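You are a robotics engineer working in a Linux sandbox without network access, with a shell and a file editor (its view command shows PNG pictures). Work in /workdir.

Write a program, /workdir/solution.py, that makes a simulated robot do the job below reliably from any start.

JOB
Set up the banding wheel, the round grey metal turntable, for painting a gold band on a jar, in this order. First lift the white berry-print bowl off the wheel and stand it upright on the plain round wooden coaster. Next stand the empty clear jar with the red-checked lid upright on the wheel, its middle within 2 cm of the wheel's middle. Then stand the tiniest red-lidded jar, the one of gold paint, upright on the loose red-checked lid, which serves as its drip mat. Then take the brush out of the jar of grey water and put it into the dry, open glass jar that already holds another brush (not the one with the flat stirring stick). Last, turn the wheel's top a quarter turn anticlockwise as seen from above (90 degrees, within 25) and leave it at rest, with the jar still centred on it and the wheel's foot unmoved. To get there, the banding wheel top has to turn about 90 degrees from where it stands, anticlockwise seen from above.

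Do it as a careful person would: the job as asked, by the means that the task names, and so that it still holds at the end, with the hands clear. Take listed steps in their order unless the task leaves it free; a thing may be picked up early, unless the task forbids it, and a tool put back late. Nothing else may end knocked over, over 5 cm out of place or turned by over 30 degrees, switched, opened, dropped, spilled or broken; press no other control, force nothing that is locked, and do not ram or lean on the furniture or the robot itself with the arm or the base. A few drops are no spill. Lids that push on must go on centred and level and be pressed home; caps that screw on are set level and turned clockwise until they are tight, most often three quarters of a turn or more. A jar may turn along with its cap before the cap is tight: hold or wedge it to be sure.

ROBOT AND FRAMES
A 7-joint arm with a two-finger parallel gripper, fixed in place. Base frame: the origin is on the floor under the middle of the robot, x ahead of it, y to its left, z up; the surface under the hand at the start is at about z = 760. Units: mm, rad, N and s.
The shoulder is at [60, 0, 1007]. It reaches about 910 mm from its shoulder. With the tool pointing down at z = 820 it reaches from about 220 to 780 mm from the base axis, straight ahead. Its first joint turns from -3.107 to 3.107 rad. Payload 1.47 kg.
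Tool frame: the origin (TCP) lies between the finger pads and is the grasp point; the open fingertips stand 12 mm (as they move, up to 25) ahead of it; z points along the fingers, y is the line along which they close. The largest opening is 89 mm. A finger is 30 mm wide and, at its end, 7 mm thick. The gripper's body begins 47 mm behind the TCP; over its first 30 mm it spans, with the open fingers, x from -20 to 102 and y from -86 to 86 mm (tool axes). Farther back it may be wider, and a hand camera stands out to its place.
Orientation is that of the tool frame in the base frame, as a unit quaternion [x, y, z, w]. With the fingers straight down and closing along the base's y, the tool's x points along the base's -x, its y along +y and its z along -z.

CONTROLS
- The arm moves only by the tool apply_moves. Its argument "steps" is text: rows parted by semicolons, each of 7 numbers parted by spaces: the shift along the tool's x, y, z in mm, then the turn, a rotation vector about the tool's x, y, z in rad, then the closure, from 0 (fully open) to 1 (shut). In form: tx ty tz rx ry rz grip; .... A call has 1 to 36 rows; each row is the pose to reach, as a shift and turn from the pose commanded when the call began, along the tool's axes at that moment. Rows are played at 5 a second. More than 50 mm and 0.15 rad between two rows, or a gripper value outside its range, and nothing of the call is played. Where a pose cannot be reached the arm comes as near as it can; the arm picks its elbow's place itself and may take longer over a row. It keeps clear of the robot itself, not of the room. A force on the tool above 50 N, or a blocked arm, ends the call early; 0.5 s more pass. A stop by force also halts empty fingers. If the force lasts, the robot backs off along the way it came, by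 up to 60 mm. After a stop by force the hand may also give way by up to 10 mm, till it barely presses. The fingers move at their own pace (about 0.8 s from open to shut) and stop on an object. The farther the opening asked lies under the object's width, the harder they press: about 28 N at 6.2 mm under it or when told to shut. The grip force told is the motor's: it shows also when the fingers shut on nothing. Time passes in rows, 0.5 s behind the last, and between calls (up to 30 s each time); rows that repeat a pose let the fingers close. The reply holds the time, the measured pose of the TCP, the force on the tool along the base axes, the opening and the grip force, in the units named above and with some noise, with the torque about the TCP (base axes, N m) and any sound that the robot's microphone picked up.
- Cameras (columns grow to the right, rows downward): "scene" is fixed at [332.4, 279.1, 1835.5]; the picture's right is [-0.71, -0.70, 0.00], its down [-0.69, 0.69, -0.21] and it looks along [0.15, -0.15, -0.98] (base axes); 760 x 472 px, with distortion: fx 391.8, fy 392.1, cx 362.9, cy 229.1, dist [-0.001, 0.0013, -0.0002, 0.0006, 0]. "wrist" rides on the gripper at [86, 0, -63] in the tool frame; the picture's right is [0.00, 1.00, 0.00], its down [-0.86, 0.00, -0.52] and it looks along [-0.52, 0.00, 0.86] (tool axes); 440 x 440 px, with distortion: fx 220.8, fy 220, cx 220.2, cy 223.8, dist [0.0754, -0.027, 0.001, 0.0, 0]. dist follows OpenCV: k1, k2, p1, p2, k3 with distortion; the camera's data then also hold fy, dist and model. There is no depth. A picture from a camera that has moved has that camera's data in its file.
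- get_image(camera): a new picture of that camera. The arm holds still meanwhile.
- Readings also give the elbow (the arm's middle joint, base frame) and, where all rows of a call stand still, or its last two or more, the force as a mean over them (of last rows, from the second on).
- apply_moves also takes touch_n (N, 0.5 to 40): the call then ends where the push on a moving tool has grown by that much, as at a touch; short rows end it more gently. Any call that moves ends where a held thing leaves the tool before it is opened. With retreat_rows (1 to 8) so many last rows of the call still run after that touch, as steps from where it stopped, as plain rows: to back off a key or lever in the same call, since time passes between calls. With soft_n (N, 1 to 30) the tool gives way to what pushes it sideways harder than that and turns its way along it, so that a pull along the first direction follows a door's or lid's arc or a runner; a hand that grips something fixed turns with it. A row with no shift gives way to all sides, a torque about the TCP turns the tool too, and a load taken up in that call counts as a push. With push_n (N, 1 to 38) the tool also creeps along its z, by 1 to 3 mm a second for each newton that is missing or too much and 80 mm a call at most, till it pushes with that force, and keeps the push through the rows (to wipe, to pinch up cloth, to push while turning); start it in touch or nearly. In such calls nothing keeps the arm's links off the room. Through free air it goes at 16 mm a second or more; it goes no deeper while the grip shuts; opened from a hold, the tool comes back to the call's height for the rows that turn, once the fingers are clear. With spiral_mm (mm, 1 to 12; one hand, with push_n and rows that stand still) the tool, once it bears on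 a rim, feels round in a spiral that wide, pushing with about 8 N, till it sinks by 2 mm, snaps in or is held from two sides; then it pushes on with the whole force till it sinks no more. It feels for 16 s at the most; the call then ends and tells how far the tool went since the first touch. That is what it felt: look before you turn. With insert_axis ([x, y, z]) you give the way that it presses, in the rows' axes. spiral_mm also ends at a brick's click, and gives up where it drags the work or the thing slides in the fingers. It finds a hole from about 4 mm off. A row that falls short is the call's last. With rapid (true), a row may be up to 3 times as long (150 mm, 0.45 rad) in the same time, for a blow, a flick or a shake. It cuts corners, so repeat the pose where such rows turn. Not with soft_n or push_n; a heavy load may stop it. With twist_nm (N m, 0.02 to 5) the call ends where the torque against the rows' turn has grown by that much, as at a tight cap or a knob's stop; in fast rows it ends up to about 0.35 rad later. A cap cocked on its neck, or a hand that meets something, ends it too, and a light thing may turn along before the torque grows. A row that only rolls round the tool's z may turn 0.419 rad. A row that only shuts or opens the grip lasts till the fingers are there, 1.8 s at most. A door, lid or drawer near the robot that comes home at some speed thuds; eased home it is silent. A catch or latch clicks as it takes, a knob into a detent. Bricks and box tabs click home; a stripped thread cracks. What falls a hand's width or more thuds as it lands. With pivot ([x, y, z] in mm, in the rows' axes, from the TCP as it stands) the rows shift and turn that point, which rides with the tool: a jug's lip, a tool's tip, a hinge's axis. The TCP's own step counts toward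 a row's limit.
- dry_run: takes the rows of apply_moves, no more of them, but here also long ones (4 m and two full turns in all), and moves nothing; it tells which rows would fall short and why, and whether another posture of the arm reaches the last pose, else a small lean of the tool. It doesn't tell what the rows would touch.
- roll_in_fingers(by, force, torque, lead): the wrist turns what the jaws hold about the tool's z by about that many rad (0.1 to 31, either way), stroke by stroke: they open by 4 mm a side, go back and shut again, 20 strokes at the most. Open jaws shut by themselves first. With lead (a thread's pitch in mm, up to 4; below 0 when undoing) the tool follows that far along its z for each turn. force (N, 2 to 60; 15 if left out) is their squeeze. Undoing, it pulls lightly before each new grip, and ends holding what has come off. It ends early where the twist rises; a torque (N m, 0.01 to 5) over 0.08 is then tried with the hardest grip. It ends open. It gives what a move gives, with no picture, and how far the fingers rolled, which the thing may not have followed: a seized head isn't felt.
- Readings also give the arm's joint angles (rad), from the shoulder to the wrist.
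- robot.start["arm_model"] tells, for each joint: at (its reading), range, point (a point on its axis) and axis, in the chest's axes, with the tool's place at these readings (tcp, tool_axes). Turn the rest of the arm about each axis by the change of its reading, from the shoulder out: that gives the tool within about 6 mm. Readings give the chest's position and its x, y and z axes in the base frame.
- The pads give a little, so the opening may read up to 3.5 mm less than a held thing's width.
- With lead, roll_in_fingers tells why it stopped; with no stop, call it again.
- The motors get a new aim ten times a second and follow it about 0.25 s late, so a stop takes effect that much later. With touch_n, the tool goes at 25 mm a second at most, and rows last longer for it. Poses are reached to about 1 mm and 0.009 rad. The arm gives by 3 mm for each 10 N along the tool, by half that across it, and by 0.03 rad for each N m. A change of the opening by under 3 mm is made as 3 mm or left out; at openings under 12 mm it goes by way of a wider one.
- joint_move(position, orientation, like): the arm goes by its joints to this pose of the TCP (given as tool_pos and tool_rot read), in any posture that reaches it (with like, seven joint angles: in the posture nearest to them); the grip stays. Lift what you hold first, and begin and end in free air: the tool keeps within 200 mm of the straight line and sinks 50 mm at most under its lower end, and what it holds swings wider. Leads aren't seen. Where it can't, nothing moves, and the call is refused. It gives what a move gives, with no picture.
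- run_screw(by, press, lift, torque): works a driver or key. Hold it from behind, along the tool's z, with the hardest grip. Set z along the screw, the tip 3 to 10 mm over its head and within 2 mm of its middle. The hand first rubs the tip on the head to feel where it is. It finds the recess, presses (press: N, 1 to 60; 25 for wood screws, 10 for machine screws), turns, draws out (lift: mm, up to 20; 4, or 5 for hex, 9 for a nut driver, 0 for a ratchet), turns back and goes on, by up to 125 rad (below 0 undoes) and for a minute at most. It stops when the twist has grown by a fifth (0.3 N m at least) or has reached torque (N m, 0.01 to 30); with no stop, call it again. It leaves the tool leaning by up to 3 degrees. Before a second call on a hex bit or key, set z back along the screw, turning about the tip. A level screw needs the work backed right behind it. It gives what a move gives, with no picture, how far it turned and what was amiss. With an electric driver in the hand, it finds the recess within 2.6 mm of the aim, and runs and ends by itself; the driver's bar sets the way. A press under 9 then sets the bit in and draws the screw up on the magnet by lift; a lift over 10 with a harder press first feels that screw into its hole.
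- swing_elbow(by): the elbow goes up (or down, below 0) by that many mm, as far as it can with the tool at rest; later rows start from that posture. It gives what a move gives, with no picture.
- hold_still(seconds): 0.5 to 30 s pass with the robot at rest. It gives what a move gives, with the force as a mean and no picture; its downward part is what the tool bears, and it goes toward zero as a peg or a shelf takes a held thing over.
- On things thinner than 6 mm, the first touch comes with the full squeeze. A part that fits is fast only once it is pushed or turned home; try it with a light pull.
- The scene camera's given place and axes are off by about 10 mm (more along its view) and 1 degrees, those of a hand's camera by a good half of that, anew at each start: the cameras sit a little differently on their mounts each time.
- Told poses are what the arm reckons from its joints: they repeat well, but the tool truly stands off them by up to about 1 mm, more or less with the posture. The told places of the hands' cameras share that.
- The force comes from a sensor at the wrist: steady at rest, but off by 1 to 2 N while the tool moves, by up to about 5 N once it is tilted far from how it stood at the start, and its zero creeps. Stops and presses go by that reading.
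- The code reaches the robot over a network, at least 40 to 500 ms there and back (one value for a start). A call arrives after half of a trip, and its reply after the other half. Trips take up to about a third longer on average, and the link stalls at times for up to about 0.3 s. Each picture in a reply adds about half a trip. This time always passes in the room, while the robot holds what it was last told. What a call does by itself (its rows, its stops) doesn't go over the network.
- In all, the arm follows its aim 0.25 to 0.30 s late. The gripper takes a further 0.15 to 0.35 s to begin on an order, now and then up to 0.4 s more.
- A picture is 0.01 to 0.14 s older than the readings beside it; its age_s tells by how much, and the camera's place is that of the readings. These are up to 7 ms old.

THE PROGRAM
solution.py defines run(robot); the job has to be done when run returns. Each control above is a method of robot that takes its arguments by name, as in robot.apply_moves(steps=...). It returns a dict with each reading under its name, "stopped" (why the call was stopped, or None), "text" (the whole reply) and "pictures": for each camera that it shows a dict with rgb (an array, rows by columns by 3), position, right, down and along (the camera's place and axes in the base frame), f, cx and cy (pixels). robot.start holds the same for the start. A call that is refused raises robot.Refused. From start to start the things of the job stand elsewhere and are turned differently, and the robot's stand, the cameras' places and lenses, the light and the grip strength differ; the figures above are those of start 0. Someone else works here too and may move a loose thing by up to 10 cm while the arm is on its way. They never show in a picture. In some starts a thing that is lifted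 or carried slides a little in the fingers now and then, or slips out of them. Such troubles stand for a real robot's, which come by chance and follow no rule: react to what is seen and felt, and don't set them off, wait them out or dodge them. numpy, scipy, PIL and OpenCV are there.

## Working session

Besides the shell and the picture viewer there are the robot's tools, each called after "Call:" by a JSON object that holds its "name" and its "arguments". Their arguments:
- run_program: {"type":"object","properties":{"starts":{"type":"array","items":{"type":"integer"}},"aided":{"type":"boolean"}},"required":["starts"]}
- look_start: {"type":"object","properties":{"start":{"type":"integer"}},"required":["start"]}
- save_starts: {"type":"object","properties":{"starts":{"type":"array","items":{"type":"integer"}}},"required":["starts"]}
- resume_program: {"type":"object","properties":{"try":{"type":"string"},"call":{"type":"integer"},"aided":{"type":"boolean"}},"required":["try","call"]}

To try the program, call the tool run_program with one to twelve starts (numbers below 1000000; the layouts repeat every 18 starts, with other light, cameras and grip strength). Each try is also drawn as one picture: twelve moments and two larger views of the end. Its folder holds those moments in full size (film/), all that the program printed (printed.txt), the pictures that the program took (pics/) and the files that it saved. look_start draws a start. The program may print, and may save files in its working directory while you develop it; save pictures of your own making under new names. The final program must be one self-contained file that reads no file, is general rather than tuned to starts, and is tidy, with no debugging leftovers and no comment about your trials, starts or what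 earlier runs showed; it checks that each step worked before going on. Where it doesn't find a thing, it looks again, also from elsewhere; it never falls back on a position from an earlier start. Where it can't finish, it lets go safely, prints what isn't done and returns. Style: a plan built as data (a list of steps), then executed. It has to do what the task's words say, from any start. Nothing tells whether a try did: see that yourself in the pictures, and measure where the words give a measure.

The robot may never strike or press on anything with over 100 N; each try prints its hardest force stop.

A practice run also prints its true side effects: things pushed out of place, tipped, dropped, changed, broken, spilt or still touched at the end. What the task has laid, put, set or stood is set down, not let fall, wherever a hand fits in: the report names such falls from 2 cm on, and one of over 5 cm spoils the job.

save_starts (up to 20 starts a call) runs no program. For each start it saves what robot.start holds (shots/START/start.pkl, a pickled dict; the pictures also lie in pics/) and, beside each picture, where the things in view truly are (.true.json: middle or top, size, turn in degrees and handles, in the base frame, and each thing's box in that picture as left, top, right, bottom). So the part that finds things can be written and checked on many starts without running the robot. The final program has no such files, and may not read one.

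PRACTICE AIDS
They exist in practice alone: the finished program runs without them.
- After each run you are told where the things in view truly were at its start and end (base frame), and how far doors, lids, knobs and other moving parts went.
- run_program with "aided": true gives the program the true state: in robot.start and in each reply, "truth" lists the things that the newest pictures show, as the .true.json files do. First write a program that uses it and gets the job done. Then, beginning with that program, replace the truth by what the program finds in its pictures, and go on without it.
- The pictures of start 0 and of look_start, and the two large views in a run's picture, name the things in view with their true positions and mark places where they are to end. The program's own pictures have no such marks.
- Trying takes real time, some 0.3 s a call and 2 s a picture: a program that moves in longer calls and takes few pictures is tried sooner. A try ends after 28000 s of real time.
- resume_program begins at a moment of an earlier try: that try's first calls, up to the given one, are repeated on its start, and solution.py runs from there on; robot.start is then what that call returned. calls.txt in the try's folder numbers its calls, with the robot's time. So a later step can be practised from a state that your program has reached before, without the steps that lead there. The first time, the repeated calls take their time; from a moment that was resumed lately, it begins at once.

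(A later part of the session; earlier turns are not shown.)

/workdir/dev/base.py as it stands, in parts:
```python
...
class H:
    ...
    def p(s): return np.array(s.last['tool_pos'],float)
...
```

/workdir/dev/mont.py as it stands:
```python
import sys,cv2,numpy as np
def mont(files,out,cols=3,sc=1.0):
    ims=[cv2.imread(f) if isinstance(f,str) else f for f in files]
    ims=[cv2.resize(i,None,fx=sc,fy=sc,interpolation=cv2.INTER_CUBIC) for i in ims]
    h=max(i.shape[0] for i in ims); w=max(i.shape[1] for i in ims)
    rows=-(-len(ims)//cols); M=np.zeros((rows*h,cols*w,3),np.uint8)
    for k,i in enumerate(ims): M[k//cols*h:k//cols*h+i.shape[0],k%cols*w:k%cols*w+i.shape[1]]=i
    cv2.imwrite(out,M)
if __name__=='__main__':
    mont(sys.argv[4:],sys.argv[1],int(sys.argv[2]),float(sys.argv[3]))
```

Call:
{"name": "run_program", "arguments": {"starts": [18,19,20,21,22,23,24,25,26,27], "aided": true}}

```text
start 18: the program ran to its end; ended at 200 s after 135 calls; force stops 0; side effects: none; picture: runs/009_start18/film.png
truly, at the start (base frame, mm): finished berry bowl middle [580.0, 420.0, 860.0], turned -90.0 degrees; plain coaster middle [363.0, 404.0, 767.0], turned 34.0 degrees; empty jar middle [756.0, -149.0, 806.0], turned -90.0 degrees; banding wheel top [580.0, 420.0, 830.0], turned -90.0 degrees; spare lid middle [296.0, 90.0, 765.0], turned -108.0 degrees; 25 mm flat brush middle [855.0, 29.0, 869.0], turned -53.0 degrees; brush jar middle [908.0, -105.0, 805.0], turned -73.0 degrees; banding wheel top middle [580.0, 420.0, 823.0], turned to 0.0 degrees (shut 0.0, open 360.0); banding wheel middle [580.0, 420.0, 785.0], turned -90.0 degrees
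truly, at the end (base frame, mm): finished berry bowl middle [364.0, 405.0, 804.0], turned -78.0 degrees; plain coaster middle [363.0, 404.0, 767.0], turned 34.0 degrees; empty jar middle [580.0, 421.0, 866.0], turned 73.0 degrees; small paint jar middle [297.0, 90.0, 793.0], turned -50.0 degrees; spare lid middle [296.0, 90.0, 765.0], turned -108.0 degrees; 25 mm flat brush middle [890.0, -124.0, 876.0], turned -135.0 degrees; brush jar middle [908.0, -106.0, 805.0], turned -74.0 degrees; banding wheel top middle [580.0, 420.0, 823.0], turned to 89.7 degrees (shut 0.0, open 360.0); empty jar lid middle [580.0, 421.0, 900.0], turned 73.0 degrees; banding wheel middle [580.0, 420.0, 785.0], turned -90.0 degrees; flat paper bag middle [715.0, 172.0, 766.0], turned -90.0 degrees; flat paper bag middle [718.0, 166.0, 762.0], turned -90.0 degrees; small paint jar lid middle [297.0, 90.0, 812.0], turned -50.0 degrees
truly, parts that move: banding wheel top turns from 0 (shut) to 360 (open) degrees: 0 at the start, -0.3 to 91.3 on the way, 89.7 at the end

start 19: the program ran to its end; ended at 224 s after 135 calls; force stops 0; side effects: none; picture: runs/009_start19/film.png
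truly, at the start (base frame, mm): finished berry bowl middle [580.0, 420.0, 860.0], turned -90.0 degrees; plain coaster middle [281.0, 469.0, 767.0], turned 6.0 degrees; empty jar middle [756.0, -149.0, 806.0], turned -90.0 degrees; banding wheel top [580.0, 420.0, 830.0], turned -90.0 degrees; small paint jar middle [666.0, -207.0, 791.0], turned -90.0 degrees; spare lid middle [466.0, 96.0, 765.0], turned 94.0 degrees; 25 mm flat brush middle [855.0, 29.0, 869.0], turned -53.0 degrees; brush jar middle [908.0, -105.0, 805.0], turned -73.0 degrees; banding wheel top middle [580.0, 420.0, 823.0], turned to 0.0 degrees (shut 0.0, open 360.0)
truly, at the end (base frame, mm): finished berry bowl middle [280.0, 469.0, 804.0], turned -64.0 degrees; plain coaster middle [281.0, 469.0, 767.0], turned 6.0 degrees; spare lid middle [466.0, 96.0, 765.0], turned 94.0 degrees; 25 mm flat brush middle [890.0, -123.0, 876.0], turned -136.0 degrees; brush jar middle [908.0, -105.0, 805.0], turned -72.0 degrees; banding wheel top middle [580.0, 420.0, 823.0], turned to 91.9 degrees (shut 0.0, open 360.0); empty jar lid middle [580.0, 420.0, 900.0], turned 68.0 degrees; flat paper bag middle [715.0, 172.0, 766.0], turned -90.0 degrees; flat paper bag middle [718.0, 166.0, 762.0], turned -90.0 degrees; small paint jar lid middle [467.0, 96.0, 812.0], turned -58.0 degrees
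truly, parts that move: banding wheel top turns from 0 (shut) to 360 (open) degrees: 0 at the start, 0 to 93.1 on the way, 91.9 at the end

start 20: the program ran to its end; ended at 242 s after 135 calls; force stops 0; side effects: none; picture: runs/009_start20/film.png
truly, at the start (base frame, mm): finished berry bowl middle [580.0, 420.0, 860.0], turned -90.0 degrees; plain coaster middle [412.0, 491.0, 767.0], turned 148.0 degrees; empty jar middle [756.0, -149.0, 806.0], turned -90.0 degrees; banding wheel top [580.0, 420.0, 830.0], turned -90.0 degrees; small paint jar middle [666.0, -207.0, 791.0], turned -90.0 degrees; spare lid middle [338.0, 277.0, 765.0], turned 98.0 degrees; 25 mm flat brush middle [855.0, 29.0, 869.0], turned -53.0 degrees; brush jar middle [908.0, -105.0, 805.0], turned -73.0 degrees; banding wheel top middle [580.0, 420.0, 823.0], turned to 0.0 degrees (shut 0.0, open 360.0)
truly, at the end (base frame, mm): finished berry bowl middle [412.0, 492.0, 804.0], turned -74.0 degrees; plain coaster middle [412.0, 491.0, 767.0], turned 148.0 degrees; empty jar middle [756.0, -149.0, 806.0], turned -89.0 degrees; banding wheel top [580.0, 420.0, 830.0], turned 0.0 degrees; small paint jar middle [339.0, 277.0, 793.0], turned -26.0 degrees; spare lid middle [338.0, 277.0, 765.0], turned 98.0 degrees; 25 mm flat brush middle [889.0, -122.0, 876.0], turned -135.0 degrees; brush jar middle [907.0, -104.0, 805.0], turned -70.0 degrees; banding wheel top middle [580.0, 420.0, 823.0], turned to 90.0 degrees (shut 0.0, open 360.0); small paint jar lid middle [339.0, 277.0, 812.0], turned -26.0 degrees; flat paper bag middle [715.0, 172.0, 766.0], turned -90.0 degrees; flat paper bag middle [718.0, 166.0, 762.0], turned -90.0 degrees
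truly, parts that move: banding wheel top turns from 0 (shut) to 360 (open) degrees: 0 at the start, -0.3 to 91.8 on the way, 90 at the end

start 21: the program ran to its end; ended at 249 s after 135 calls; force stops 0; side effects: none; picture: runs/009_start21/film.png
truly, at the start (base frame, mm): finished berry bowl middle [580.0, 420.0, 860.0], turned -90.0 degrees; plain coaster middle [367.0, 342.0, 767.0], turned -6.0 degrees; empty jar middle [756.0, -149.0, 806.0], turned -90.0 degrees; banding wheel top [580.0, 420.0, 830.0], turned -90.0 degrees; small paint jar middle [666.0, -207.0, 791.0], turned -90.0 degrees; spare lid middle [405.0, 97.0, 765.0], turned -5.0 degrees; 25 mm flat brush middle [855.0, 29.0, 869.0], turned -53.0 degrees; brush jar middle [908.0, -105.0, 805.0], turned -73.0 degrees; banding wheel top middle [580.0, 420.0, 823.0], turned to 0.0 degrees (shut 0.0, open 360.0); berry print dish middle [397.0, -201.0, 781.0], turned -90.0 degrees; woven mat middle [420.0, -211.0, 764.0], turned -94.0 degrees; crumpled plastic film middle [548.0, -173.0, 777.0], its own corners [[492.0, -58.0, 768.0], [514.0, -279.0, 770.0], [611.0, -292.0, 770.0], [564.0, -102.0, 768.0]], 97% lying open; twist of napkin middle [516.0, -201.0, 770.0], turned -90.0 degrees; cotton wad middle [606.0, -98.0, 786.0]; glue jar lid middle [702.0, -73.0, 851.0], turned -90.0 degrees; cotton wad middle [589.0, -76.0, 774.0]
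truly, at the end (base frame, mm): finished berry bowl middle [367.0, 343.0, 804.0], turned -82.0 degrees; plain coaster middle [367.0, 342.0, 767.0], turned -6.0 degrees; empty jar middle [580.0, 419.0, 866.0], turned 74.0 degrees; spare lid middle [405.0, 97.0, 765.0], turned -5.0 degrees; 25 mm flat brush middle [889.0, -123.0, 876.0], turned -135.0 degrees; brush jar middle [907.0, -105.0, 805.0], turned -72.0 degrees; banding wheel top middle [580.0, 420.0, 823.0], turned to 88.1 degrees (shut 0.0, open 360.0); empty jar lid middle [580.0, 419.0, 900.0], turned 74.0 degrees; flat paper bag middle [715.0, 172.0, 766.0], turned -90.0 degrees; flat paper bag middle [718.0, 166.0, 762.0], turned -90.0 degrees; small paint jar lid middle [406.0, 97.0, 812.0], turned -55.0 degrees
truly, parts that move: banding wheel top turns from 0 (shut) to 360 (open) degrees: 0 at the start, -1.3 to 90.4 on the way, 88.1 at the end

start 22: the program ran to its end; ended at 197 s after 135 calls; force stops 0; side effects: none; picture: runs/009_start22/film.png
truly, at the start (base frame, mm): finished berry bowl middle [580.0, 370.0, 860.0], turned -90.0 degrees; plain coaster middle [361.0, 351.0, 767.0], turned 63.0 degrees; empty jar middle [756.0, -199.0, 806.0], turned -90.0 degrees; banding wheel top [580.0, 370.0, 830.0], turned -90.0 degrees; small paint jar middle [666.0, -257.0, 791.0], turned -90.0 degrees; spare lid middle [336.0, 54.0, 765.0], turned -19.0 degrees; 25 mm flat brush middle [855.0, -21.0, 869.0], turned -53.0 degrees; brush jar middle [908.0, -155.0, 805.0], turned -73.0 degrees; banding wheel top middle [580.0, 370.0, 823.0], turned to 0.0 degrees (shut 0.0, open 360.0); berry print dish middle [397.0, -251.0, 781.0], turned -90.0 degrees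; woven mat middle [420.0, -261.0, 764.0], turned -94.0 degrees; twist of napkin middle [516.0, -251.0, 770.0], turned -90.0 degrees; crumpled plastic film middle [548.0, -223.0, 777.0], its own corners [[492.0, -108.0, 768.0], [514.0, -329.0, 770.0], [611.0, -342.0, 770.0], [564.0, -152.0, 768.0]], 97% lying open; cotton wad middle [589.0, -126.0, 774.0]; cotton wad middle [606.0, -148.0, 786.0]; cotton pad middle [613.0, -183.0, 778.0]
truly, at the end (base frame, mm): finished berry bowl middle [363.0, 351.0, 804.0], turned -69.0 degrees; plain coaster middle [361.0, 351.0, 767.0], turned 63.0 degrees; spare lid middle [336.0, 54.0, 765.0], turned -19.0 degrees; 25 mm flat brush middle [888.0, -172.0, 875.0], turned -137.0 degrees; brush jar middle [907.0, -154.0, 805.0], turned -70.0 degrees; banding wheel top middle [580.0, 370.0, 823.0], turned to 91.1 degrees (shut 0.0, open 360.0); empty jar lid middle [580.0, 370.0, 900.0], turned 74.0 degrees; flat paper bag middle [715.0, 122.0, 766.0], turned -90.0 degrees; flat paper bag middle [718.0, 116.0, 762.0], turned -90.0 degrees; small paint jar lid middle [336.0, 54.0, 812.0], turned -56.0 degrees
truly, parts that move: banding wheel top turns from 0 (shut) to 360 (open) degrees: 0 at the start, 0 to 92 on the way, 91.1 at the end

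start 23: the program ran to its end; ended at 178 s after 135 calls; force stops 0; side effects: none; picture: runs/009_start23/film.png
truly, at the start (base frame, mm): finished berry bowl middle [580.0, 420.0, 860.0], turned -90.0 degrees; plain coaster middle [390.0, 273.0, 767.0], turned -171.0 degrees; empty jar middle [756.0, -149.0, 806.0], turned -90.0 degrees; banding wheel top [580.0, 420.0, 830.0], turned -90.0 degrees; small paint jar middle [666.0, -207.0, 791.0], turned -90.0 degrees; spare lid middle [483.0, 108.0, 765.0], turned 158.0 degrees; 25 mm flat brush middle [855.0, 29.0, 869.0], turned -53.0 degrees; brush jar middle [908.0, -105.0, 805.0], turned -73.0 degrees; banding wheel top middle [580.0, 420.0, 823.0], turned to 0.0 degrees (shut 0.0, open 360.0)
truly, at the end (base frame, mm): finished berry bowl middle [390.0, 273.0, 804.0], turned -89.0 degrees; plain coaster middle [390.0, 273.0, 767.0], turned -171.0 degrees; small paint jar middle [484.0, 108.0, 793.0], turned -57.0 degrees; spare lid middle [483.0, 108.0, 765.0], turned 158.0 degrees; 25 mm flat brush middle [891.0, -124.0, 876.0], turned -134.0 degrees; brush jar middle [908.0, -105.0, 805.0], turned -73.0 degrees; banding wheel top middle [580.0, 420.0, 823.0], turned to 89.2 degrees (shut 0.0, open 360.0); empty jar lid middle [580.0, 419.0, 900.0], turned 72.0 degrees; small paint jar lid middle [484.0, 108.0, 812.0], turned -57.0 degrees; flat paper bag middle [715.0, 172.0, 766.0], turned -90.0 degrees; flat paper bag middle [718.0, 166.0, 762.0], turned -90.0 degrees
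truly, parts that move: banding wheel top turns from 0 (shut) to 360 (open) degrees: 0 at the start, 0 to 91.7 on the way, 89.2 at the end

start 24: the program ran to its end; ended at 200 s after 135 calls; force stops 0; side effects: none; picture: runs/009_start24/film.png
truly, at the start (base frame, mm): finished berry bowl middle [579.0, 409.0, 860.0], turned 84.0 degrees; plain coaster middle [410.0, 505.0, 767.0], turned -123.0 degrees; empty jar middle [756.0, -149.0, 806.0], turned -90.0 degrees; banding wheel top [580.0, 420.0, 830.0], turned -90.0 degrees; small paint jar middle [666.0, -207.0, 791.0], turned -90.0 degrees; spare lid middle [343.0, 120.0, 765.0], turned 110.0 degrees; 25 mm flat brush middle [855.0, 29.0, 869.0], turned -53.0 degrees; brush jar middle [908.0, -105.0, 805.0], turned -73.0 degrees; banding wheel top middle [580.0, 420.0, 823.0], turned to -0.0 degrees (shut 0.0, open 360.0)
truly, at the end (base frame, mm): finished berry bowl middle [411.0, 505.0, 804.0], turned 100.0 degrees; empty jar middle [581.0, 420.0, 866.0], turned 68.0 degrees; small paint jar middle [343.0, 120.0, 793.0], turned -48.0 degrees; spare lid middle [343.0, 120.0, 765.0], turned 110.0 degrees; 25 mm flat brush middle [889.0, -123.0, 876.0], turned -135.0 degrees; brush jar middle [907.0, -105.0, 805.0], turned -71.0 degrees; banding wheel top middle [580.0, 420.0, 823.0], turned to 88.4 degrees (shut 0.0, open 360.0); empty jar lid middle [581.0, 420.0, 900.0], turned 68.0 degrees; flat paper bag middle [715.0, 172.0, 766.0], turned -90.0 degrees; flat paper bag middle [718.0, 166.0, 762.0], turned -90.0 degrees; small paint jar lid middle [343.0, 120.0, 812.0], turned -48.0 degrees
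truly, parts that move: banding wheel top turns from 0 (shut) to 360 (open) degrees: -0 at the start, -1 to 89.4 on the way, 88.4 at the end

start 25: the program ran to its end; ended at 178 s after 138 calls; force stops 0; side effects: none; picture: runs/009_start25/film.png
truly, at the start (base frame, mm): finished berry bowl middle [580.0, 370.0, 860.0], turned -90.0 degrees; plain coaster middle [297.0, 61.0, 767.0], turned -76.0 degrees; empty jar middle [756.0, -199.0, 806.0], turned -90.0 degrees; banding wheel top [580.0, 370.0, 830.0], turned -90.0 degrees; small paint jar middle [666.0, -257.0, 791.0], turned -90.0 degrees; spare lid middle [380.0, 197.0, 765.0], turned -172.0 degrees; 25 mm flat brush middle [855.0, -21.0, 869.0], turned -53.0 degrees; brush jar middle [908.0, -155.0, 805.0], turned -73.0 degrees; banding wheel top middle [580.0, 370.0, 823.0], turned to 0.0 degrees (shut 0.0, open 360.0); berry print dish middle [397.0, -251.0, 781.0], turned -90.0 degrees; woven mat middle [420.0, -261.0, 764.0], turned -94.0 degrees; twist of napkin middle [516.0, -251.0, 770.0], turned -90.0 degrees; crumpled plastic film middle [548.0, -223.0, 777.0], its own corners [[492.0, -108.0, 768.0], [514.0, -329.0, 770.0], [611.0, -342.0, 770.0], [564.0, -152.0, 768.0]], 97% lying open; cotton wad middle [606.0, -148.0, 786.0]; 34 mm flat brush middle [428.0, -448.0, 774.0], turned -155.0 degrees; cotton pad middle [613.0, -183.0, 778.0]
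truly, at the end (base frame, mm): finished berry bowl middle [297.0, 61.0, 804.0], turned -169.0 degrees; empty jar middle [581.0, 370.0, 866.0], turned 66.0 degrees; small paint jar middle [380.0, 197.0, 793.0], turned -35.0 degrees; spare lid middle [380.0, 197.0, 765.0], turned -172.0 degrees; 25 mm flat brush middle [888.0, -172.0, 876.0], turned -134.0 degrees; brush jar middle [905.0, -153.0, 805.0], turned -66.0 degrees; banding wheel top middle [580.0, 370.0, 823.0], turned to 88.8 degrees (shut 0.0, open 360.0); empty jar lid middle [581.0, 370.0, 900.0], turned 66.0 degrees; small paint jar lid middle [380.0, 197.0, 812.0], turned -35.0 degrees; flat paper bag middle [715.0, 122.0, 766.0], turned -90.0 degrees; flat paper bag middle [718.0, 116.0, 762.0], turned -90.0 degrees
truly, parts that move: banding wheel top turns from 0 (shut) to 360 (open) degrees: 0 at the start, -1 to 90.4 on the way, 88.8 at the end

start 26: the program ran to its end; ended at 180 s after 135 calls; force stops 0; side effects: none; picture: runs/009_start26/film.png
truly, at the start (base frame, mm): finished berry bowl middle [582.0, 408.0, 860.0], turned 178.0 degrees; plain coaster middle [423.0, 531.0, 767.0], turned 133.0 degrees; empty jar middle [756.0, -149.0, 806.0], turned -90.0 degrees; banding wheel top [580.0, 420.0, 830.0], turned -90.0 degrees; small paint jar middle [666.0, -207.0, 791.0], turned -90.0 degrees; spare lid middle [378.0, 198.0, 765.0], turned 41.0 degrees; 25 mm flat brush middle [855.0, 29.0, 869.0], turned -53.0 degrees; brush jar middle [908.0, -105.0, 805.0], turned -73.0 degrees; banding wheel top middle [580.0, 420.0, 823.0], turned to -0.0 degrees (shut 0.0, open 360.0)
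truly, at the end (base frame, mm): finished berry bowl middle [424.0, 532.0, 804.0], turned -164.0 degrees; plain coaster middle [423.0, 531.0, 767.0], turned 133.0 degrees; empty jar middle [580.0, 420.0, 866.0], turned 68.0 degrees; small paint jar middle [379.0, 199.0, 793.0], turned -39.0 degrees; spare lid middle [378.0, 198.0, 765.0], turned 41.0 degrees; 25 mm flat brush middle [888.0, -122.0, 875.0], turned -137.0 degrees; brush jar middle [907.0, -105.0, 805.0], turned -71.0 degrees; banding wheel top middle [580.0, 420.0, 823.0], turned to 89.2 degrees (shut 0.0, open 360.0); empty jar lid middle [580.0, 420.0, 900.0], turned 68.0 degrees; small paint jar lid middle [379.0, 199.0, 812.0], turned -39.0 degrees; flat paper bag middle [715.0, 172.0, 766.0], turned -90.0 degrees; flat paper bag middle [718.0, 166.0, 762.0], turned -90.0 degrees
truly, parts that move: banding wheel top turns from 0 (shut) to 360 (open) degrees: -0 at the start, -0 to 91.8 on the way, 89.2 at the end

start 27: the program ran to its end; ended at 195 s after 135 calls; force stops 0; side effects: none; picture: runs/009_start27/film.png
truly, at the start (base frame, mm): finished berry bowl middle [580.0, 470.0, 860.0], turned -90.0 degrees; plain coaster middle [299.0, 245.0, 767.0], turned 83.0 degrees; empty jar middle [756.0, -99.0, 806.0], turned -90.0 degrees; banding wheel top [580.0, 470.0, 830.0], turned -90.0 degrees; small paint jar middle [666.0, -157.0, 791.0], turned -90.0 degrees; spare lid middle [466.0, 209.0, 765.0], turned -134.0 degrees; 25 mm flat brush middle [855.0, 79.0, 869.0], turned -53.0 degrees; brush jar middle [908.0, -55.0, 805.0], turned -73.0 degrees; banding wheel top middle [580.0, 470.0, 823.0], turned to 0.0 degrees (shut 0.0, open 360.0)
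truly, at the end (base frame, mm): finished berry bowl middle [299.0, 245.0, 804.0], turned -87.0 degrees; plain coaster middle [299.0, 245.0, 767.0], turned 83.0 degrees; empty jar middle [581.0, 470.0, 866.0], turned 71.0 degrees; small paint jar middle [466.0, 208.0, 793.0], turned -49.0 degrees; spare lid middle [466.0, 209.0, 765.0], turned -134.0 degrees; 25 mm flat brush middle [891.0, -76.0, 875.0], turned -131.0 degrees; brush jar middle [909.0, -56.0, 805.0], turned -74.0 degrees; banding wheel top middle [580.0, 470.0, 823.0], turned to 87.0 degrees (shut 0.0, open 360.0); empty jar lid middle [581.0, 470.0, 900.0], turned 71.0 degrees; small paint jar lid middle [466.0, 208.0, 812.0], turned -49.0 degrees; flat paper bag middle [715.0, 222.0, 766.0], turned -90.0 degrees; flat paper bag middle [718.0, 216.0, 762.0], turned -90.0 degrees
truly, parts that move: banding wheel top turns from 0 (shut) to 360 (open) degrees: 0 at the start, -2.1 to 88.5 on the way, 87 at the end
```

```bash
cd /workdir; grep -h '!!' runs/009_start*/log.txt | grep -v -e 'moved 25 mm' -e 'moved 20 mm' -e short| cut -c1-200 | head -20; sed -n '/JAR/,/SMALL/p' runs/009_start20/log.txt | cut -c1-330; cat runs/009_start20/printed.txt | head
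```

```text
!! moved brush jar [908.0, -155.0, 805.0] -> [905.0, -153.0, 805.0] -66.0 1 at wall 141.5 [ 888.4 -174.  1021.7]
JAR
   close t=80.0 tcp [ 755.8 -149.3  824.5] rel [-5.71  0.16 17.62] tilt 0 z [769.0, 843.0] w 65.7 F [0.3, 1.4, 0.1] 
   lift15 t=82.3 tcp [ 755.9 -149.2  839. ] rel [-4.99 -0.18 18.33] tilt 0 z [783.0, 857.0] w 65.7 F [0.1, 0.8, -1.8] 
!! short lift [ 756. -149.  929.] [ 756.2 -148.5  908.2] [-0.113, 0.724, -0.112, 1.255, -0.01, 0.92, 0.337] stopped in row 4: the held thing left the tool; the commanded pose is now the measured one
   lift t=84.1 tcp [ 756.2 -148.5  908.2] rel [-26.08   0.81  98.81] tilt 0 z [769.0, 843.0] w 23.9 F [-0.8, 1.2, -0.8] stopped in row 4: the held thing left the tool; the commanded pose is now the measured one
   half t=88.7 tcp [667.  135.8 911.3] rel [ 36.69 290.88 119.01] tilt 0 z [769.0, 843.0] w 0.0 F [0.0, 1.2, 0.1] 
   over t=92.0 tcp [580.2 419.8 915.2] rel [-239.9   553.41   50.43] tilt 0 z [769.0, 843.0] w 0.0 F [0.2, 1.0, 0.0] 
   low t=95.0 tcp [580.7 419.9 904.7] rel [-241.01  551.86   38.52] tilt 0 z [769.0, 843.0] w 0.0 F [0.2, 1.0, 0.0] 
   touch t=97.8 tcp [579.5 420.5 874.3] rel [-231.24  553.76    4.51] tilt 0 z [769.0, 843.0] w 0.0 F [0.2, 0.8, 0.1] 
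   open t=100.7 tcp [579.7 420.4 874.4] rel [-231.36  553.56    4.58] tilt 0 z [769.0, 843.0] w 88.9 F [0.3, 0.9, -0.1] 
SMALL
```

```bash
cd /workdir; python3 - <<'E'
import re,glob,numpy as np
for f in sorted(glob.glob('runs/00[789]_start*/log.txt')):
    prev=None
    for l in open(f):
        m=re.match(r'\s+(\w+) t=\S+ tcp \[.*?\] rel \[(.*?)\] tilt (\S+) z (.*?) w (\S+)',l)
        if not m: continue
        tag=m[1]; rel=np.array(m[2].split(),float)
        if tag=='close': prev=rel; continue
        if prev is not None and np.linalg.norm(rel-prev)>2.5 and tag not in('open','open1','open2','back'):
            print(f,tag,(rel-prev).round(1),m[3],m[5]); prev=rel
E
```

```text
runs/007_start4/log.txt lift15 [-0.2  0.8  2.5] 0 6.0
runs/008_start15/log.txt over [-0.2  0.3  4.8] 1 6.1
runs/008_start16/log.txt lift [-0.2  0.7  2.8] 1 6.5
runs/008_start16/log.txt l3 [-2.4  0.5  1.8] 90 11.2
runs/008_start17/log.txt slide [ 0.7 -1.8 -1.8] 90 11.3
runs/009_start18/log.txt lift15 [-0.2  0.1  6.7] 1 6.0
runs/009_start20/log.txt over [0.6 0.6 2.7] 0 6.5
runs/009_start20/log.txt lift [-20.4   0.6  81.2] 0 23.9
runs/009_start20/log.txt half [ 62.8 290.1  20.2] 0 0.0
runs/009_start20/log.txt over [-276.6  262.5  -68.6] 0 0.0
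runs/009_start20/log.txt low [ -1.1  -1.5 -11.9] 0 0.0
runs/009_start20/log.txt touch [  9.8   1.9 -34. ] 0 0.0
runs/009_start21/log.txt over [-0.9  0.5  2.4] 0 6.4
runs/009_start21/log.txt enter [-3.2  0.2  1.3] 90 10.9
runs/009_start22/log.txt lift15 [-0.   0.8  3.6] 1 6.0
runs/009_start22/log.txt over [ 1.2 -0.6  2.7] 2 3.9
runs/009_start22/log.txt half [-1.6  0.3  4.8] 1 64.5
```

```bash
cd /workdir; cat > dev/load.py <<'E'
import pickle,glob,os,numpy as np,cv2
RUNS=sorted(glob.glob('/workdir/runs/00[789]_start*'),key=lambda s:int(s.split('start')[1]))
def num(r): return int(r.split('start')[1])
def load(r,n):
    return pickle.load(open(glob.glob(f'{r}/v{n:02d}_*.pkl')[0],'rb'))
def truth(p,name):
    for t in p['truth'] or []:
        if t['name']==name and 'centre' in t: return t
E
python3 - <<'E'
import sys; sys.path.insert(0,'dev')
from load import *; from mont import mont
r=RUNS[0]
mont([load(r,n)['rgb'][...,::-1] for n in (1,2,3,4,5,7)],'pics/m.png',3,1.3)
mont([load(r,2)['rgb'][...,::-1] for r in RUNS[:24]],'pics/m2.png',6,0.7)
E
```

```text
(no output)
```

View /workdir/pics/m.png

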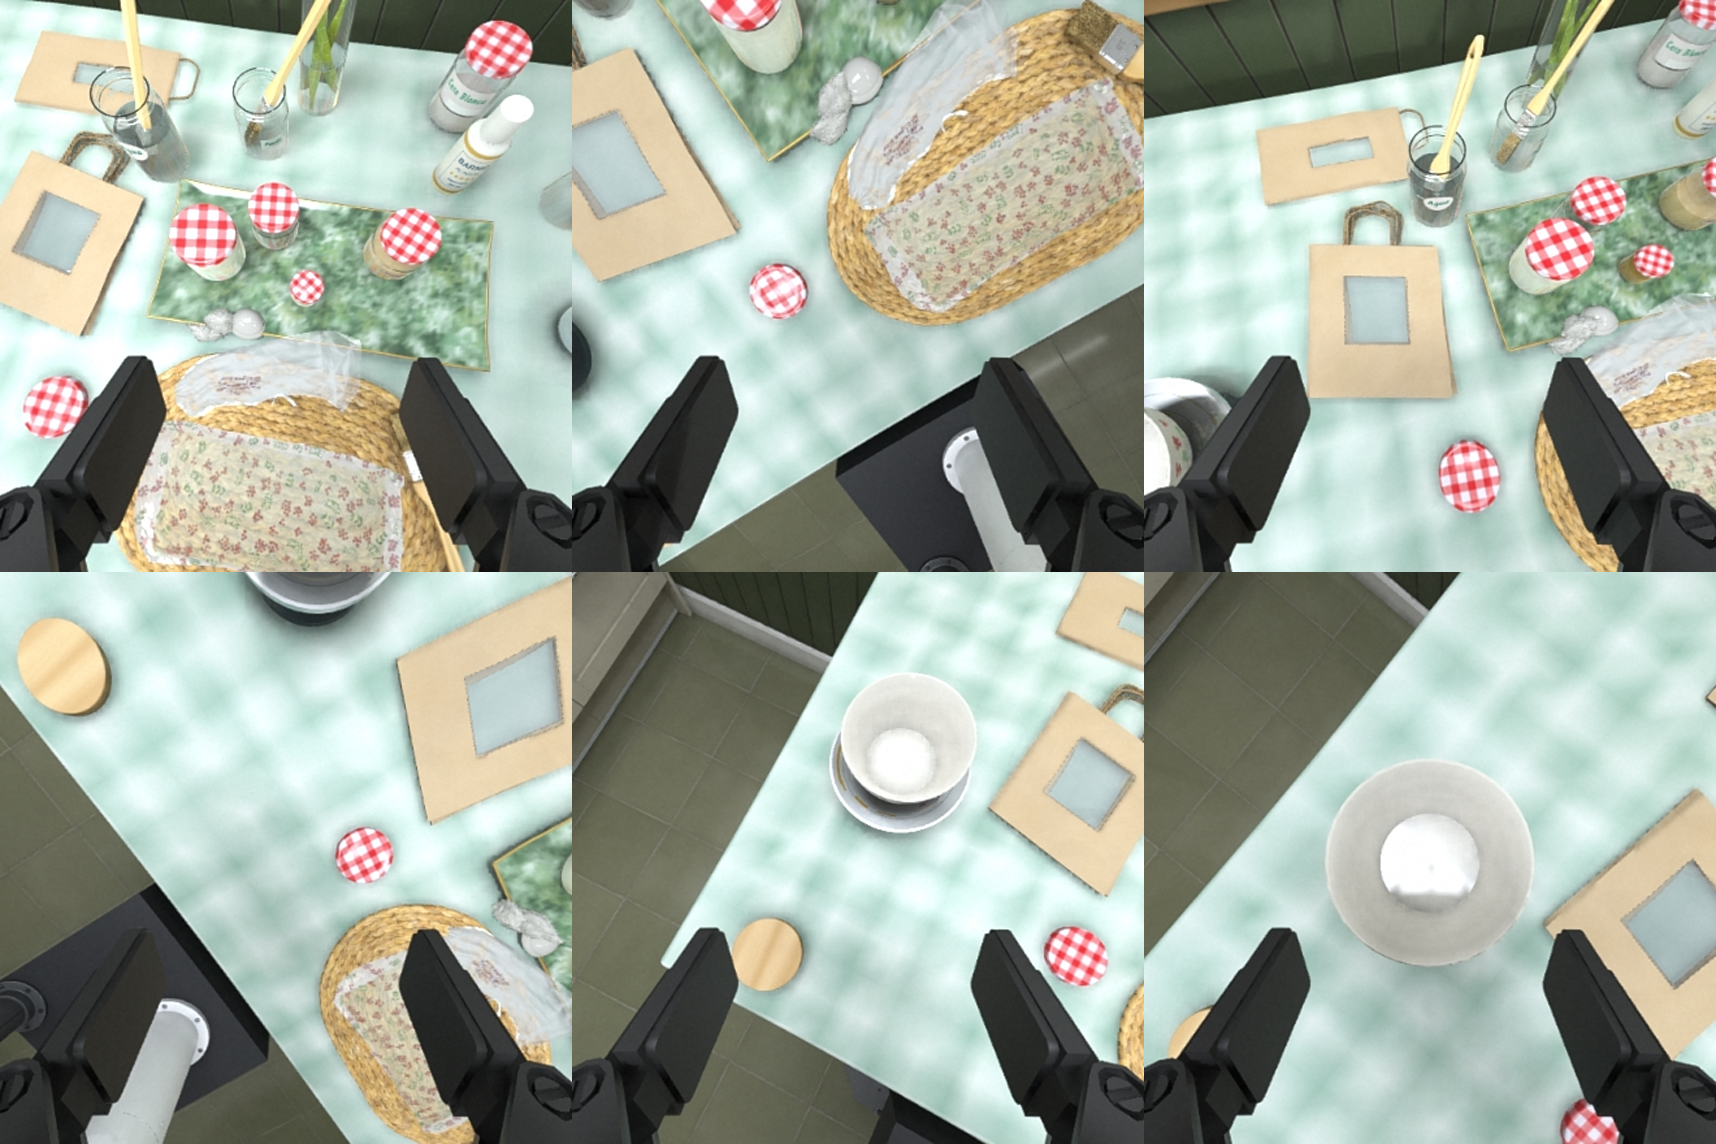

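View /workdir/pics/m2.png

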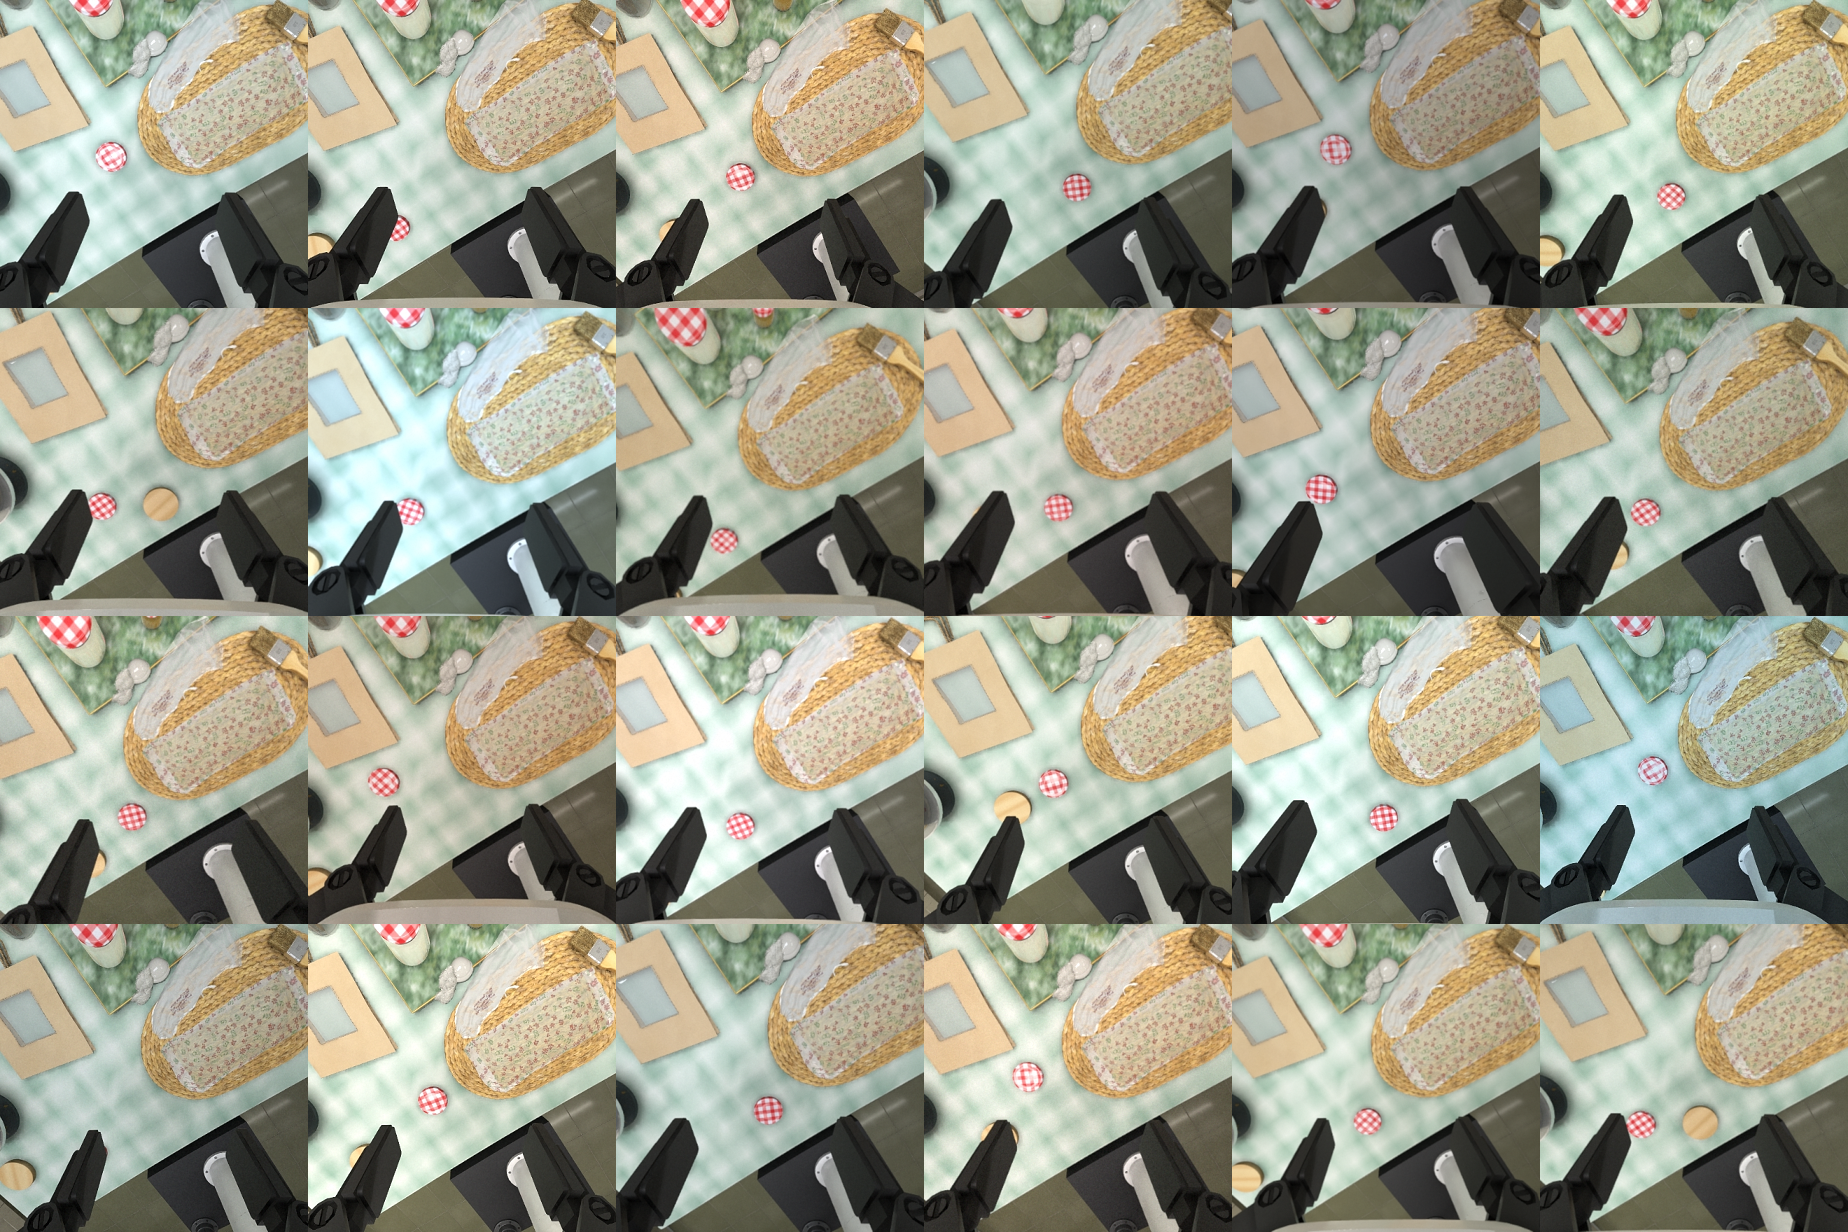

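```bash
cd /workdir; mkdir -p src; cat > src/p0_head.py <<'E'
import itertools

import cv2
import numpy as np
from scipy.optimize import least_squares
from scipy.spatial.transform import Rotation

UP = np.array([0.0, 0.0, 1.0])
TABLE = 760.0
rad = np.radians


def heading(azimuth):
    return np.array([np.cos(azimuth), np.sin(azimuth), 0.0])


def unit(v):
    return v / np.linalg.norm(v, axis=-1, keepdims=True)


def at_height(point, z):
    return np.array([point[0], point[1], z], float)


def apart(a, b):
    """Distance as seen from above."""
    return float(np.hypot(a[0] - b[0], a[1] - b[1]))


def wrap(angle, period=2 * np.pi):
    return (angle + period / 2) % period - period / 2


def turn(rotvec):
    return Rotation.from_rotvec(rotvec).as_matrix()


def rotvec_of(matrix):
    return Rotation.from_matrix(matrix).as_rotvec()


E
cat > src/p1_view.py <<'E'
class View:
    """A picture from the hand camera, with its geometry."""

    def __init__(self, picture, mount):
        self.rgb = np.asarray(picture["rgb"])[..., :3].astype(np.float32)
        self.lens = np.array([[picture["f"], 0, picture["cx"]],
                              [0, picture.get("fy", picture["f"]), picture["cy"]], [0, 0, 1.0]])
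        self.distortion = np.array(picture.get("dist", [0] * 5), float)
        u, _, vt = np.linalg.svd(np.c_[picture["right"], picture["down"], picture["along"]])
        self.told_axes, self.told_place = u @ vt, np.array(picture["position"], float)
        self.remount(mount)
        self.free = self._free_of_hand()

    def remount(self, mount):
        """Applies the camera's offset on its mount: a shift and a turn in its own axes."""
        self.place = self.told_place + self.told_axes @ mount[:3]
        self.axes = self.told_axes @ turn(mount[3:])

    def _free_of_hand(self):
        """1 where the picture shows the room: the dark fingers reach in from its lower edge."""
        rows = self.rgb.shape[0]
        dark = (cv2.GaussianBlur(self.rgb, (0, 0), 1).max(2) < 80).astype(np.uint8)
        dark[:int(0.55 * rows)] = 0
        dark[int(0.93 * rows):] = 1
        _, labels = cv2.connectedComponents(dark)
        hand = (labels == labels[-1, 0]).astype(np.uint8)
        hand = cv2.morphologyEx(hand, cv2.MORPH_CLOSE, np.ones((9, 9), np.uint8))
        free = 1 - cv2.dilate(hand, np.ones((7, 7), np.uint8))
        free[:2] = free[:, :2] = free[:, -2:] = 0
        return free.astype(np.float32)

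    def project(self, points):
        local = (np.asarray(points, float) - self.place) @ self.axes
        depth = np.maximum(local[..., 2], 1.0)
        x, y = np.clip(local[..., 0] / depth, -1.6, 1.6), np.clip(local[..., 1] / depth, -1.6, 1.6)
        k1, k2, p1, p2, k3 = self.distortion
        r2 = x * x + y * y
        near = np.minimum(r2, 2.2)
        gain = 1 + near * (k1 + near * (k2 + near * k3))
        u = x * gain + 2 * p1 * x * y + p2 * (r2 + 2 * x * x)
        v = y * gain + p1 * (r2 + 2 * y * y) + 2 * p2 * x * y
        return np.stack([self.lens[0, 0] * u + self.lens[0, 2], self.lens[1, 1] * v + self.lens[1, 2]], -1)

    def local_rays(self, pixels):
        flat = cv2.undistortPoints(np.array(pixels, float).reshape(-1, 1, 2), self.lens, self.distortion)
        return unit(np.c_[flat.reshape(-1, 2), np.ones(len(flat))])

    def rays(self, pixels):
        return self.local_rays(pixels) @ self.axes.T

    def on_plane(self, pixels, z):
        rays = self.rays(pixels)
        return self.place + rays * ((z - self.place[2]) / np.minimum(rays[:, 2], -1e-3))[:, None]

    def sample(self, image, points):
        """The image's values at a 2-D array of points in the room; 0 outside the picture."""
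        pixels = self.project(points).astype(np.float32)
        return cv2.remap(image, pixels[..., 0], pixels[..., 1], cv2.INTER_LINEAR)

    def sees(self, points):
        return self.sample(self.free, points) > 0.99


def grid(centre, half, step):
    """Points of a level square around centre; columns run along x and rows along y."""
    ticks = np.arange(-half, half + step / 2, step)
    x, y = np.meshgrid(ticks, ticks)
    return np.asarray(centre, float) + np.stack([x, y, 0 * x], -1)


def table_matches(views):
    """Pairs of rays to the same speck, found by tracking between the views laid flat on the table."""
    step = 2.0
    plane = grid([550, 100, TABLE + 8], 560, step)
    flat = []
    for view in views:
        grey = view.sample(cv2.cvtColor(view.rgb, cv2.COLOR_RGB2GRAY), plane)
        detail = cv2.GaussianBlur(grey, (0, 0), 0.8) - cv2.GaussianBlur(grey, (0, 0), 6)
        seen = cv2.erode(view.sees(plane).astype(np.uint8), np.ones((21, 21), np.uint8))
        flat.append((np.clip(128 + 3 * detail, 0, 255).astype(np.uint8), seen))
    matches = []
    for i, j in itertools.combinations(range(len(views)), 2):
        (first, seen_i), (second, seen_j) = flat[i], flat[j]
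        specks = cv2.goodFeaturesToTrack(first, 250, 0.01, 7, mask=seen_i & seen_j, blockSize=7)
        if specks is None:
            continue
        there, ok, _ = cv2.calcOpticalFlowPyrLK(first, second, specks, None, winSize=(15, 15), maxLevel=2)
        specks, there = specks[:, 0], there[:, 0]
        alike = [cv2.matchTemplate(cv2.getRectSubPix(first, (15, 15), tuple(a)),
                                   cv2.getRectSubPix(second, (15, 15), tuple(b)), cv2.TM_CCOEFF_NORMED)[0, 0]
                 for a, b in zip(specks.tolist(), np.clip(there, 0, len(plane) - 1).tolist())]
        good = (ok[:, 0] > 0) & (np.array(alike) > 0.85) & (np.linalg.norm(there - specks, axis=1) < 12)
        if good.sum() >= 5:
            rays = [views[k].local_rays(views[k].project(plane[0, 0] + np.c_[xy[good] * step, np.zeros(good.sum())]))
                    for k, xy in ((i, specks), (j, there))]
            matches.append((i, j, *rays))
    return matches


def calibrate(views):
    """Finds the camera's offset on its mount: the one for which matching rays meet."""
    matches = table_matches(views)

    def misses(mount):
        for view in views:
            view.remount(mount)
        out = [mount[:3] / 10, mount[3:] / 0.02]
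        for i, j, rays_i, rays_j in matches:
            a, b = rays_i @ views[i].axes.T, rays_j @ views[j].axes.T
            base = unit(views[j].place - views[i].place)
            spread = np.hypot(np.linalg.norm(np.cross(a, base), axis=1), np.linalg.norm(np.cross(b, base), axis=1))
            out.append(np.cross(a, b) @ base / spread * views[i].lens[0, 0])
        return np.concatenate(out)

    mount = np.zeros(6)
    for scale in (2.0, 0.3):
        mount = least_squares(misses, mount, loss="cauchy", f_scale=scale, x_scale=[1] * 3 + [0.002] * 3).x
    misses(mount)
    return mount


E
cat > dev/lib.py <<'E'
import glob,sys
sys.path.insert(0,'/workdir/dev')
from load import *
from mont import mont
for _f in sorted(glob.glob('/workdir/src/p[0-3]*.py')): exec(compile(open(_f).read(),_f,'exec'))
np.set_printoptions(precision=2,suppress=True,linewidth=170)
E
cat > dev/t_cal.py <<'E'
from lib import *
import time
M={}
for r in RUNS:
    t=time.time()
    vs=[View(load(r,n),np.zeros(6)) for n in (1,2,3,4,5)]
    m=table_matches(vs); a=calibrate(vs); t=time.time()-t
    vs=[View(load(r,n),np.zeros(6)) for n in (1,2,3,4,5,17,26,18,27,35,36,37,38,34,16)]
    b=calibrate(vs); M[num(r)]=(a,b)
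    print(num(r),[len(x[2]) for x in m],a[:3],np.degrees(a[3:]),'| diff',(a-b)[:3],np.degrees((a-b)[3:]),round(t,1))
pickle.dump(M,open('/workdir/dev/mounts.pkl','wb'))
E
cd dev; python3 t_cal.py
```

```text
1 [94, 68, 11, 9, 44, 57, 6, 16, 12, 21] [3.1  1.79 1.33] [ 0.29 -0.12 -0.29] | diff [0.91 0.38 0.47] [-0.   -0.11 -0.03] 0.6
2 [102, 60, 14, 8, 62, 65, 7, 44, 27, 23] [ 2.7   4.76 -1.24] [ 0.35  0.16 -0.04] | diff [ 1.5   0.31 -0.33] [ 0.01 -0.16 -0.05] 0.5
3 [92, 64, 15, 67, 65, 5, 16, 11, 20] [  5.55  -6.53 -13.36] [ 0.03 -0.06 -0.03] | diff [ 0.72  0.59 -0.59] [ 0.07 -0.09 -0.03] 0.5
4 [82, 61, 25, 9, 44, 50, 46, 52, 64, 78] [ 4.24 -1.99 -0.65] [0.16 0.11 0.55] | diff [ 0.73 -0.73 -0.21] [-0.14 -0.05 -0.  ] 0.6
5 [83, 67, 8, 8, 38, 49, 14, 13, 18] [0.48 4.41 1.95] [-0.4  -0.19 -0.15] | diff [0.75 0.76 0.66] [ 0.   -0.07  0.01] 0.5
6 [111, 68, 23, 8, 64, 67, 46, 27, 40, 83] [ 1.95 -3.5  -6.04] [-0.42  0.33 -0.06] | diff [0.84 0.71 0.11] [ 0.1  -0.11 -0.02] 0.5
7 [98, 68, 12, 11, 70, 38, 35, 63, 59, 73] [1.4  5.91 1.23] [-0.53 -0.18 -0.54] | diff [0.29 1.42 0.54] [ 0.1  -0.02  0.01] 0.5
8 [99, 66, 12, 56, 61, 11, 28, 26, 65] [ 0.35 -0.79 -2.53] [ 0.39 -0.3  -0.68] | diff [0.6  0.84 0.41] [ 0.1  -0.07  0.01] 0.5
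10 [91, 62, 13, 11, 55, 87, 9, 63, 40, 22] [ 0.36  3.73 -7.31] [ 0.32 -0.17  0.51] | diff [ 0.21 -1.02 -0.87] [-0.14 -0.06 -0.02] 0.5
11 [108, 63, 9, 8, 50, 66, 34, 47, 25, 77] [0.78 8.8  5.07] [ 0.03 -0.17 -0.33] | diff [ 1.09  0.61 -0.1 ] [ 0.02 -0.12 -0.02] 0.5
12 [114, 61, 8, 5, 28, 55, 9, 8, 7] [-2.08  2.7  11.89] [-0.21 -0.31 -0.2 ] | diff [ 0.28  0.18 -0.5 ] [ 0.01 -0.04  0.  ] 0.5
13 [94, 58, 13, 12, 55, 73, 15, 74, 53, 29] [1.7  4.48 7.34] [-0.15 -0.02 -0.17] | diff [ 0.68  0.75 -0.3 ] [ 0.08 -0.07 -0.  ] 0.6
14 [101, 59, 20, 14, 63, 90, 28, 63, 56, 114] [-6.22 -4.6   6.98] [-0.55  0.1  -0.08] | diff [ 1.14  0.71 -0.15] [ 0.06 -0.15 -0.04] 0.6
15 [77, 62, 7, 51, 53, 11, 8, 25] [  0.66   0.66 -10.86] [-0.11 -0.2   0.62] | diff [ 0.61  0.59 -0.53] [ 0.11 -0.11 -0.06] 0.5
16 [102, 65, 16, 58, 69, 24, 44, 31, 89] [ 3.26  1.29 -3.04] [ 0.51 -0.23 -0.43] | diff [ 0.94  0.52 -0.2 ] [ 0.07 -0.11 -0.01] 0.6
17 [72, 67, 13, 49, 54, 5, 15, 15] [-3.21 -5.61 -4.46] [-0.05 -0.06 -0.15] | diff [1.53 0.71 0.36] [-0.03 -0.12  0.01] 0.5
18 [94, 65, 10, 8, 50, 54, 21, 39, 21, 80] [5.78 6.74 5.12] [-0.27 -0.48  0.53] | diff [0.42 0.3  0.28] [ 0.04 -0.06 -0.03] 0.5
19 [84, 71, 11, 55, 53, 16, 12, 23] [  4.52  -1.26 -11.18] [-0.65 -0.28 -0.27] | diff [0.21 0.74 0.54] [ 0.04  0.   -0.  ] 0.5
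20 [94, 62, 8, 7, 60, 110, 54, 41, 44, 20] [-6.88 -9.53 -4.79] [-0.4  -0.22  0.78] | diff [ 0.49 -0.29 -0.36] [-0.   -0.06 -0.01] 0.5
21 [92, 66, 12, 55, 60, 25, 23, 18] [-0.15 -4.03 -2.04] [0.26 0.79 0.19] | diff [0.97 1.   0.01] [ 0.07 -0.09  0.01] 0.5
22 [76, 66, 11, 7, 48, 46, 66, 54, 69, 80] [3.58 1.13 6.19] [0.15 0.43 0.45] | diff [ 0.43 -0.46 -0.12] [-0.01 -0.08 -0.03] 0.5
23 [98, 76, 13, 11, 57, 68, 10, 18, 17, 20] [ 1.48 -2.59  0.02] [-0.27 -0.21 -0.14] | diff [1.18 0.15 0.89] [ 0.01 -0.14 -0.03] 0.5
24 [86, 67, 7, 54, 62, 36, 35, 29, 55] [-3.6  -2.   -8.37] [-0.26 -0.14  0.64] | diff [ 0.95  0.55 -0.28] [ 0.05 -0.1  -0.02] 0.5
25 [87, 56, 11, 17, 52, 38, 40, 56, 79, 66] [ 1.25  1.6  -0.24] [-0.28  0.04 -0.35] | diff [-0.06  0.41  0.41] [ 0.02  0.02 -0.  ] 0.5
26 [104, 58, 23, 13, 74, 61, 36, 66, 56, 100] [ 5.8  -1.06  2.09] [-0.2  -0.1   0.39] | diff [ 0.3  -0.96 -0.74] [-0.08 -0.05 -0.03] 0.6
27 [97, 72, 23, 9, 64, 84, 5, 29, 22, 29] [ 8.11 -1.48 -1.07] [-0.53  0.14  0.17] | diff [ 0.43  0.01 -0.12] [-0.06 -0.04 -0.01] 0.5
```

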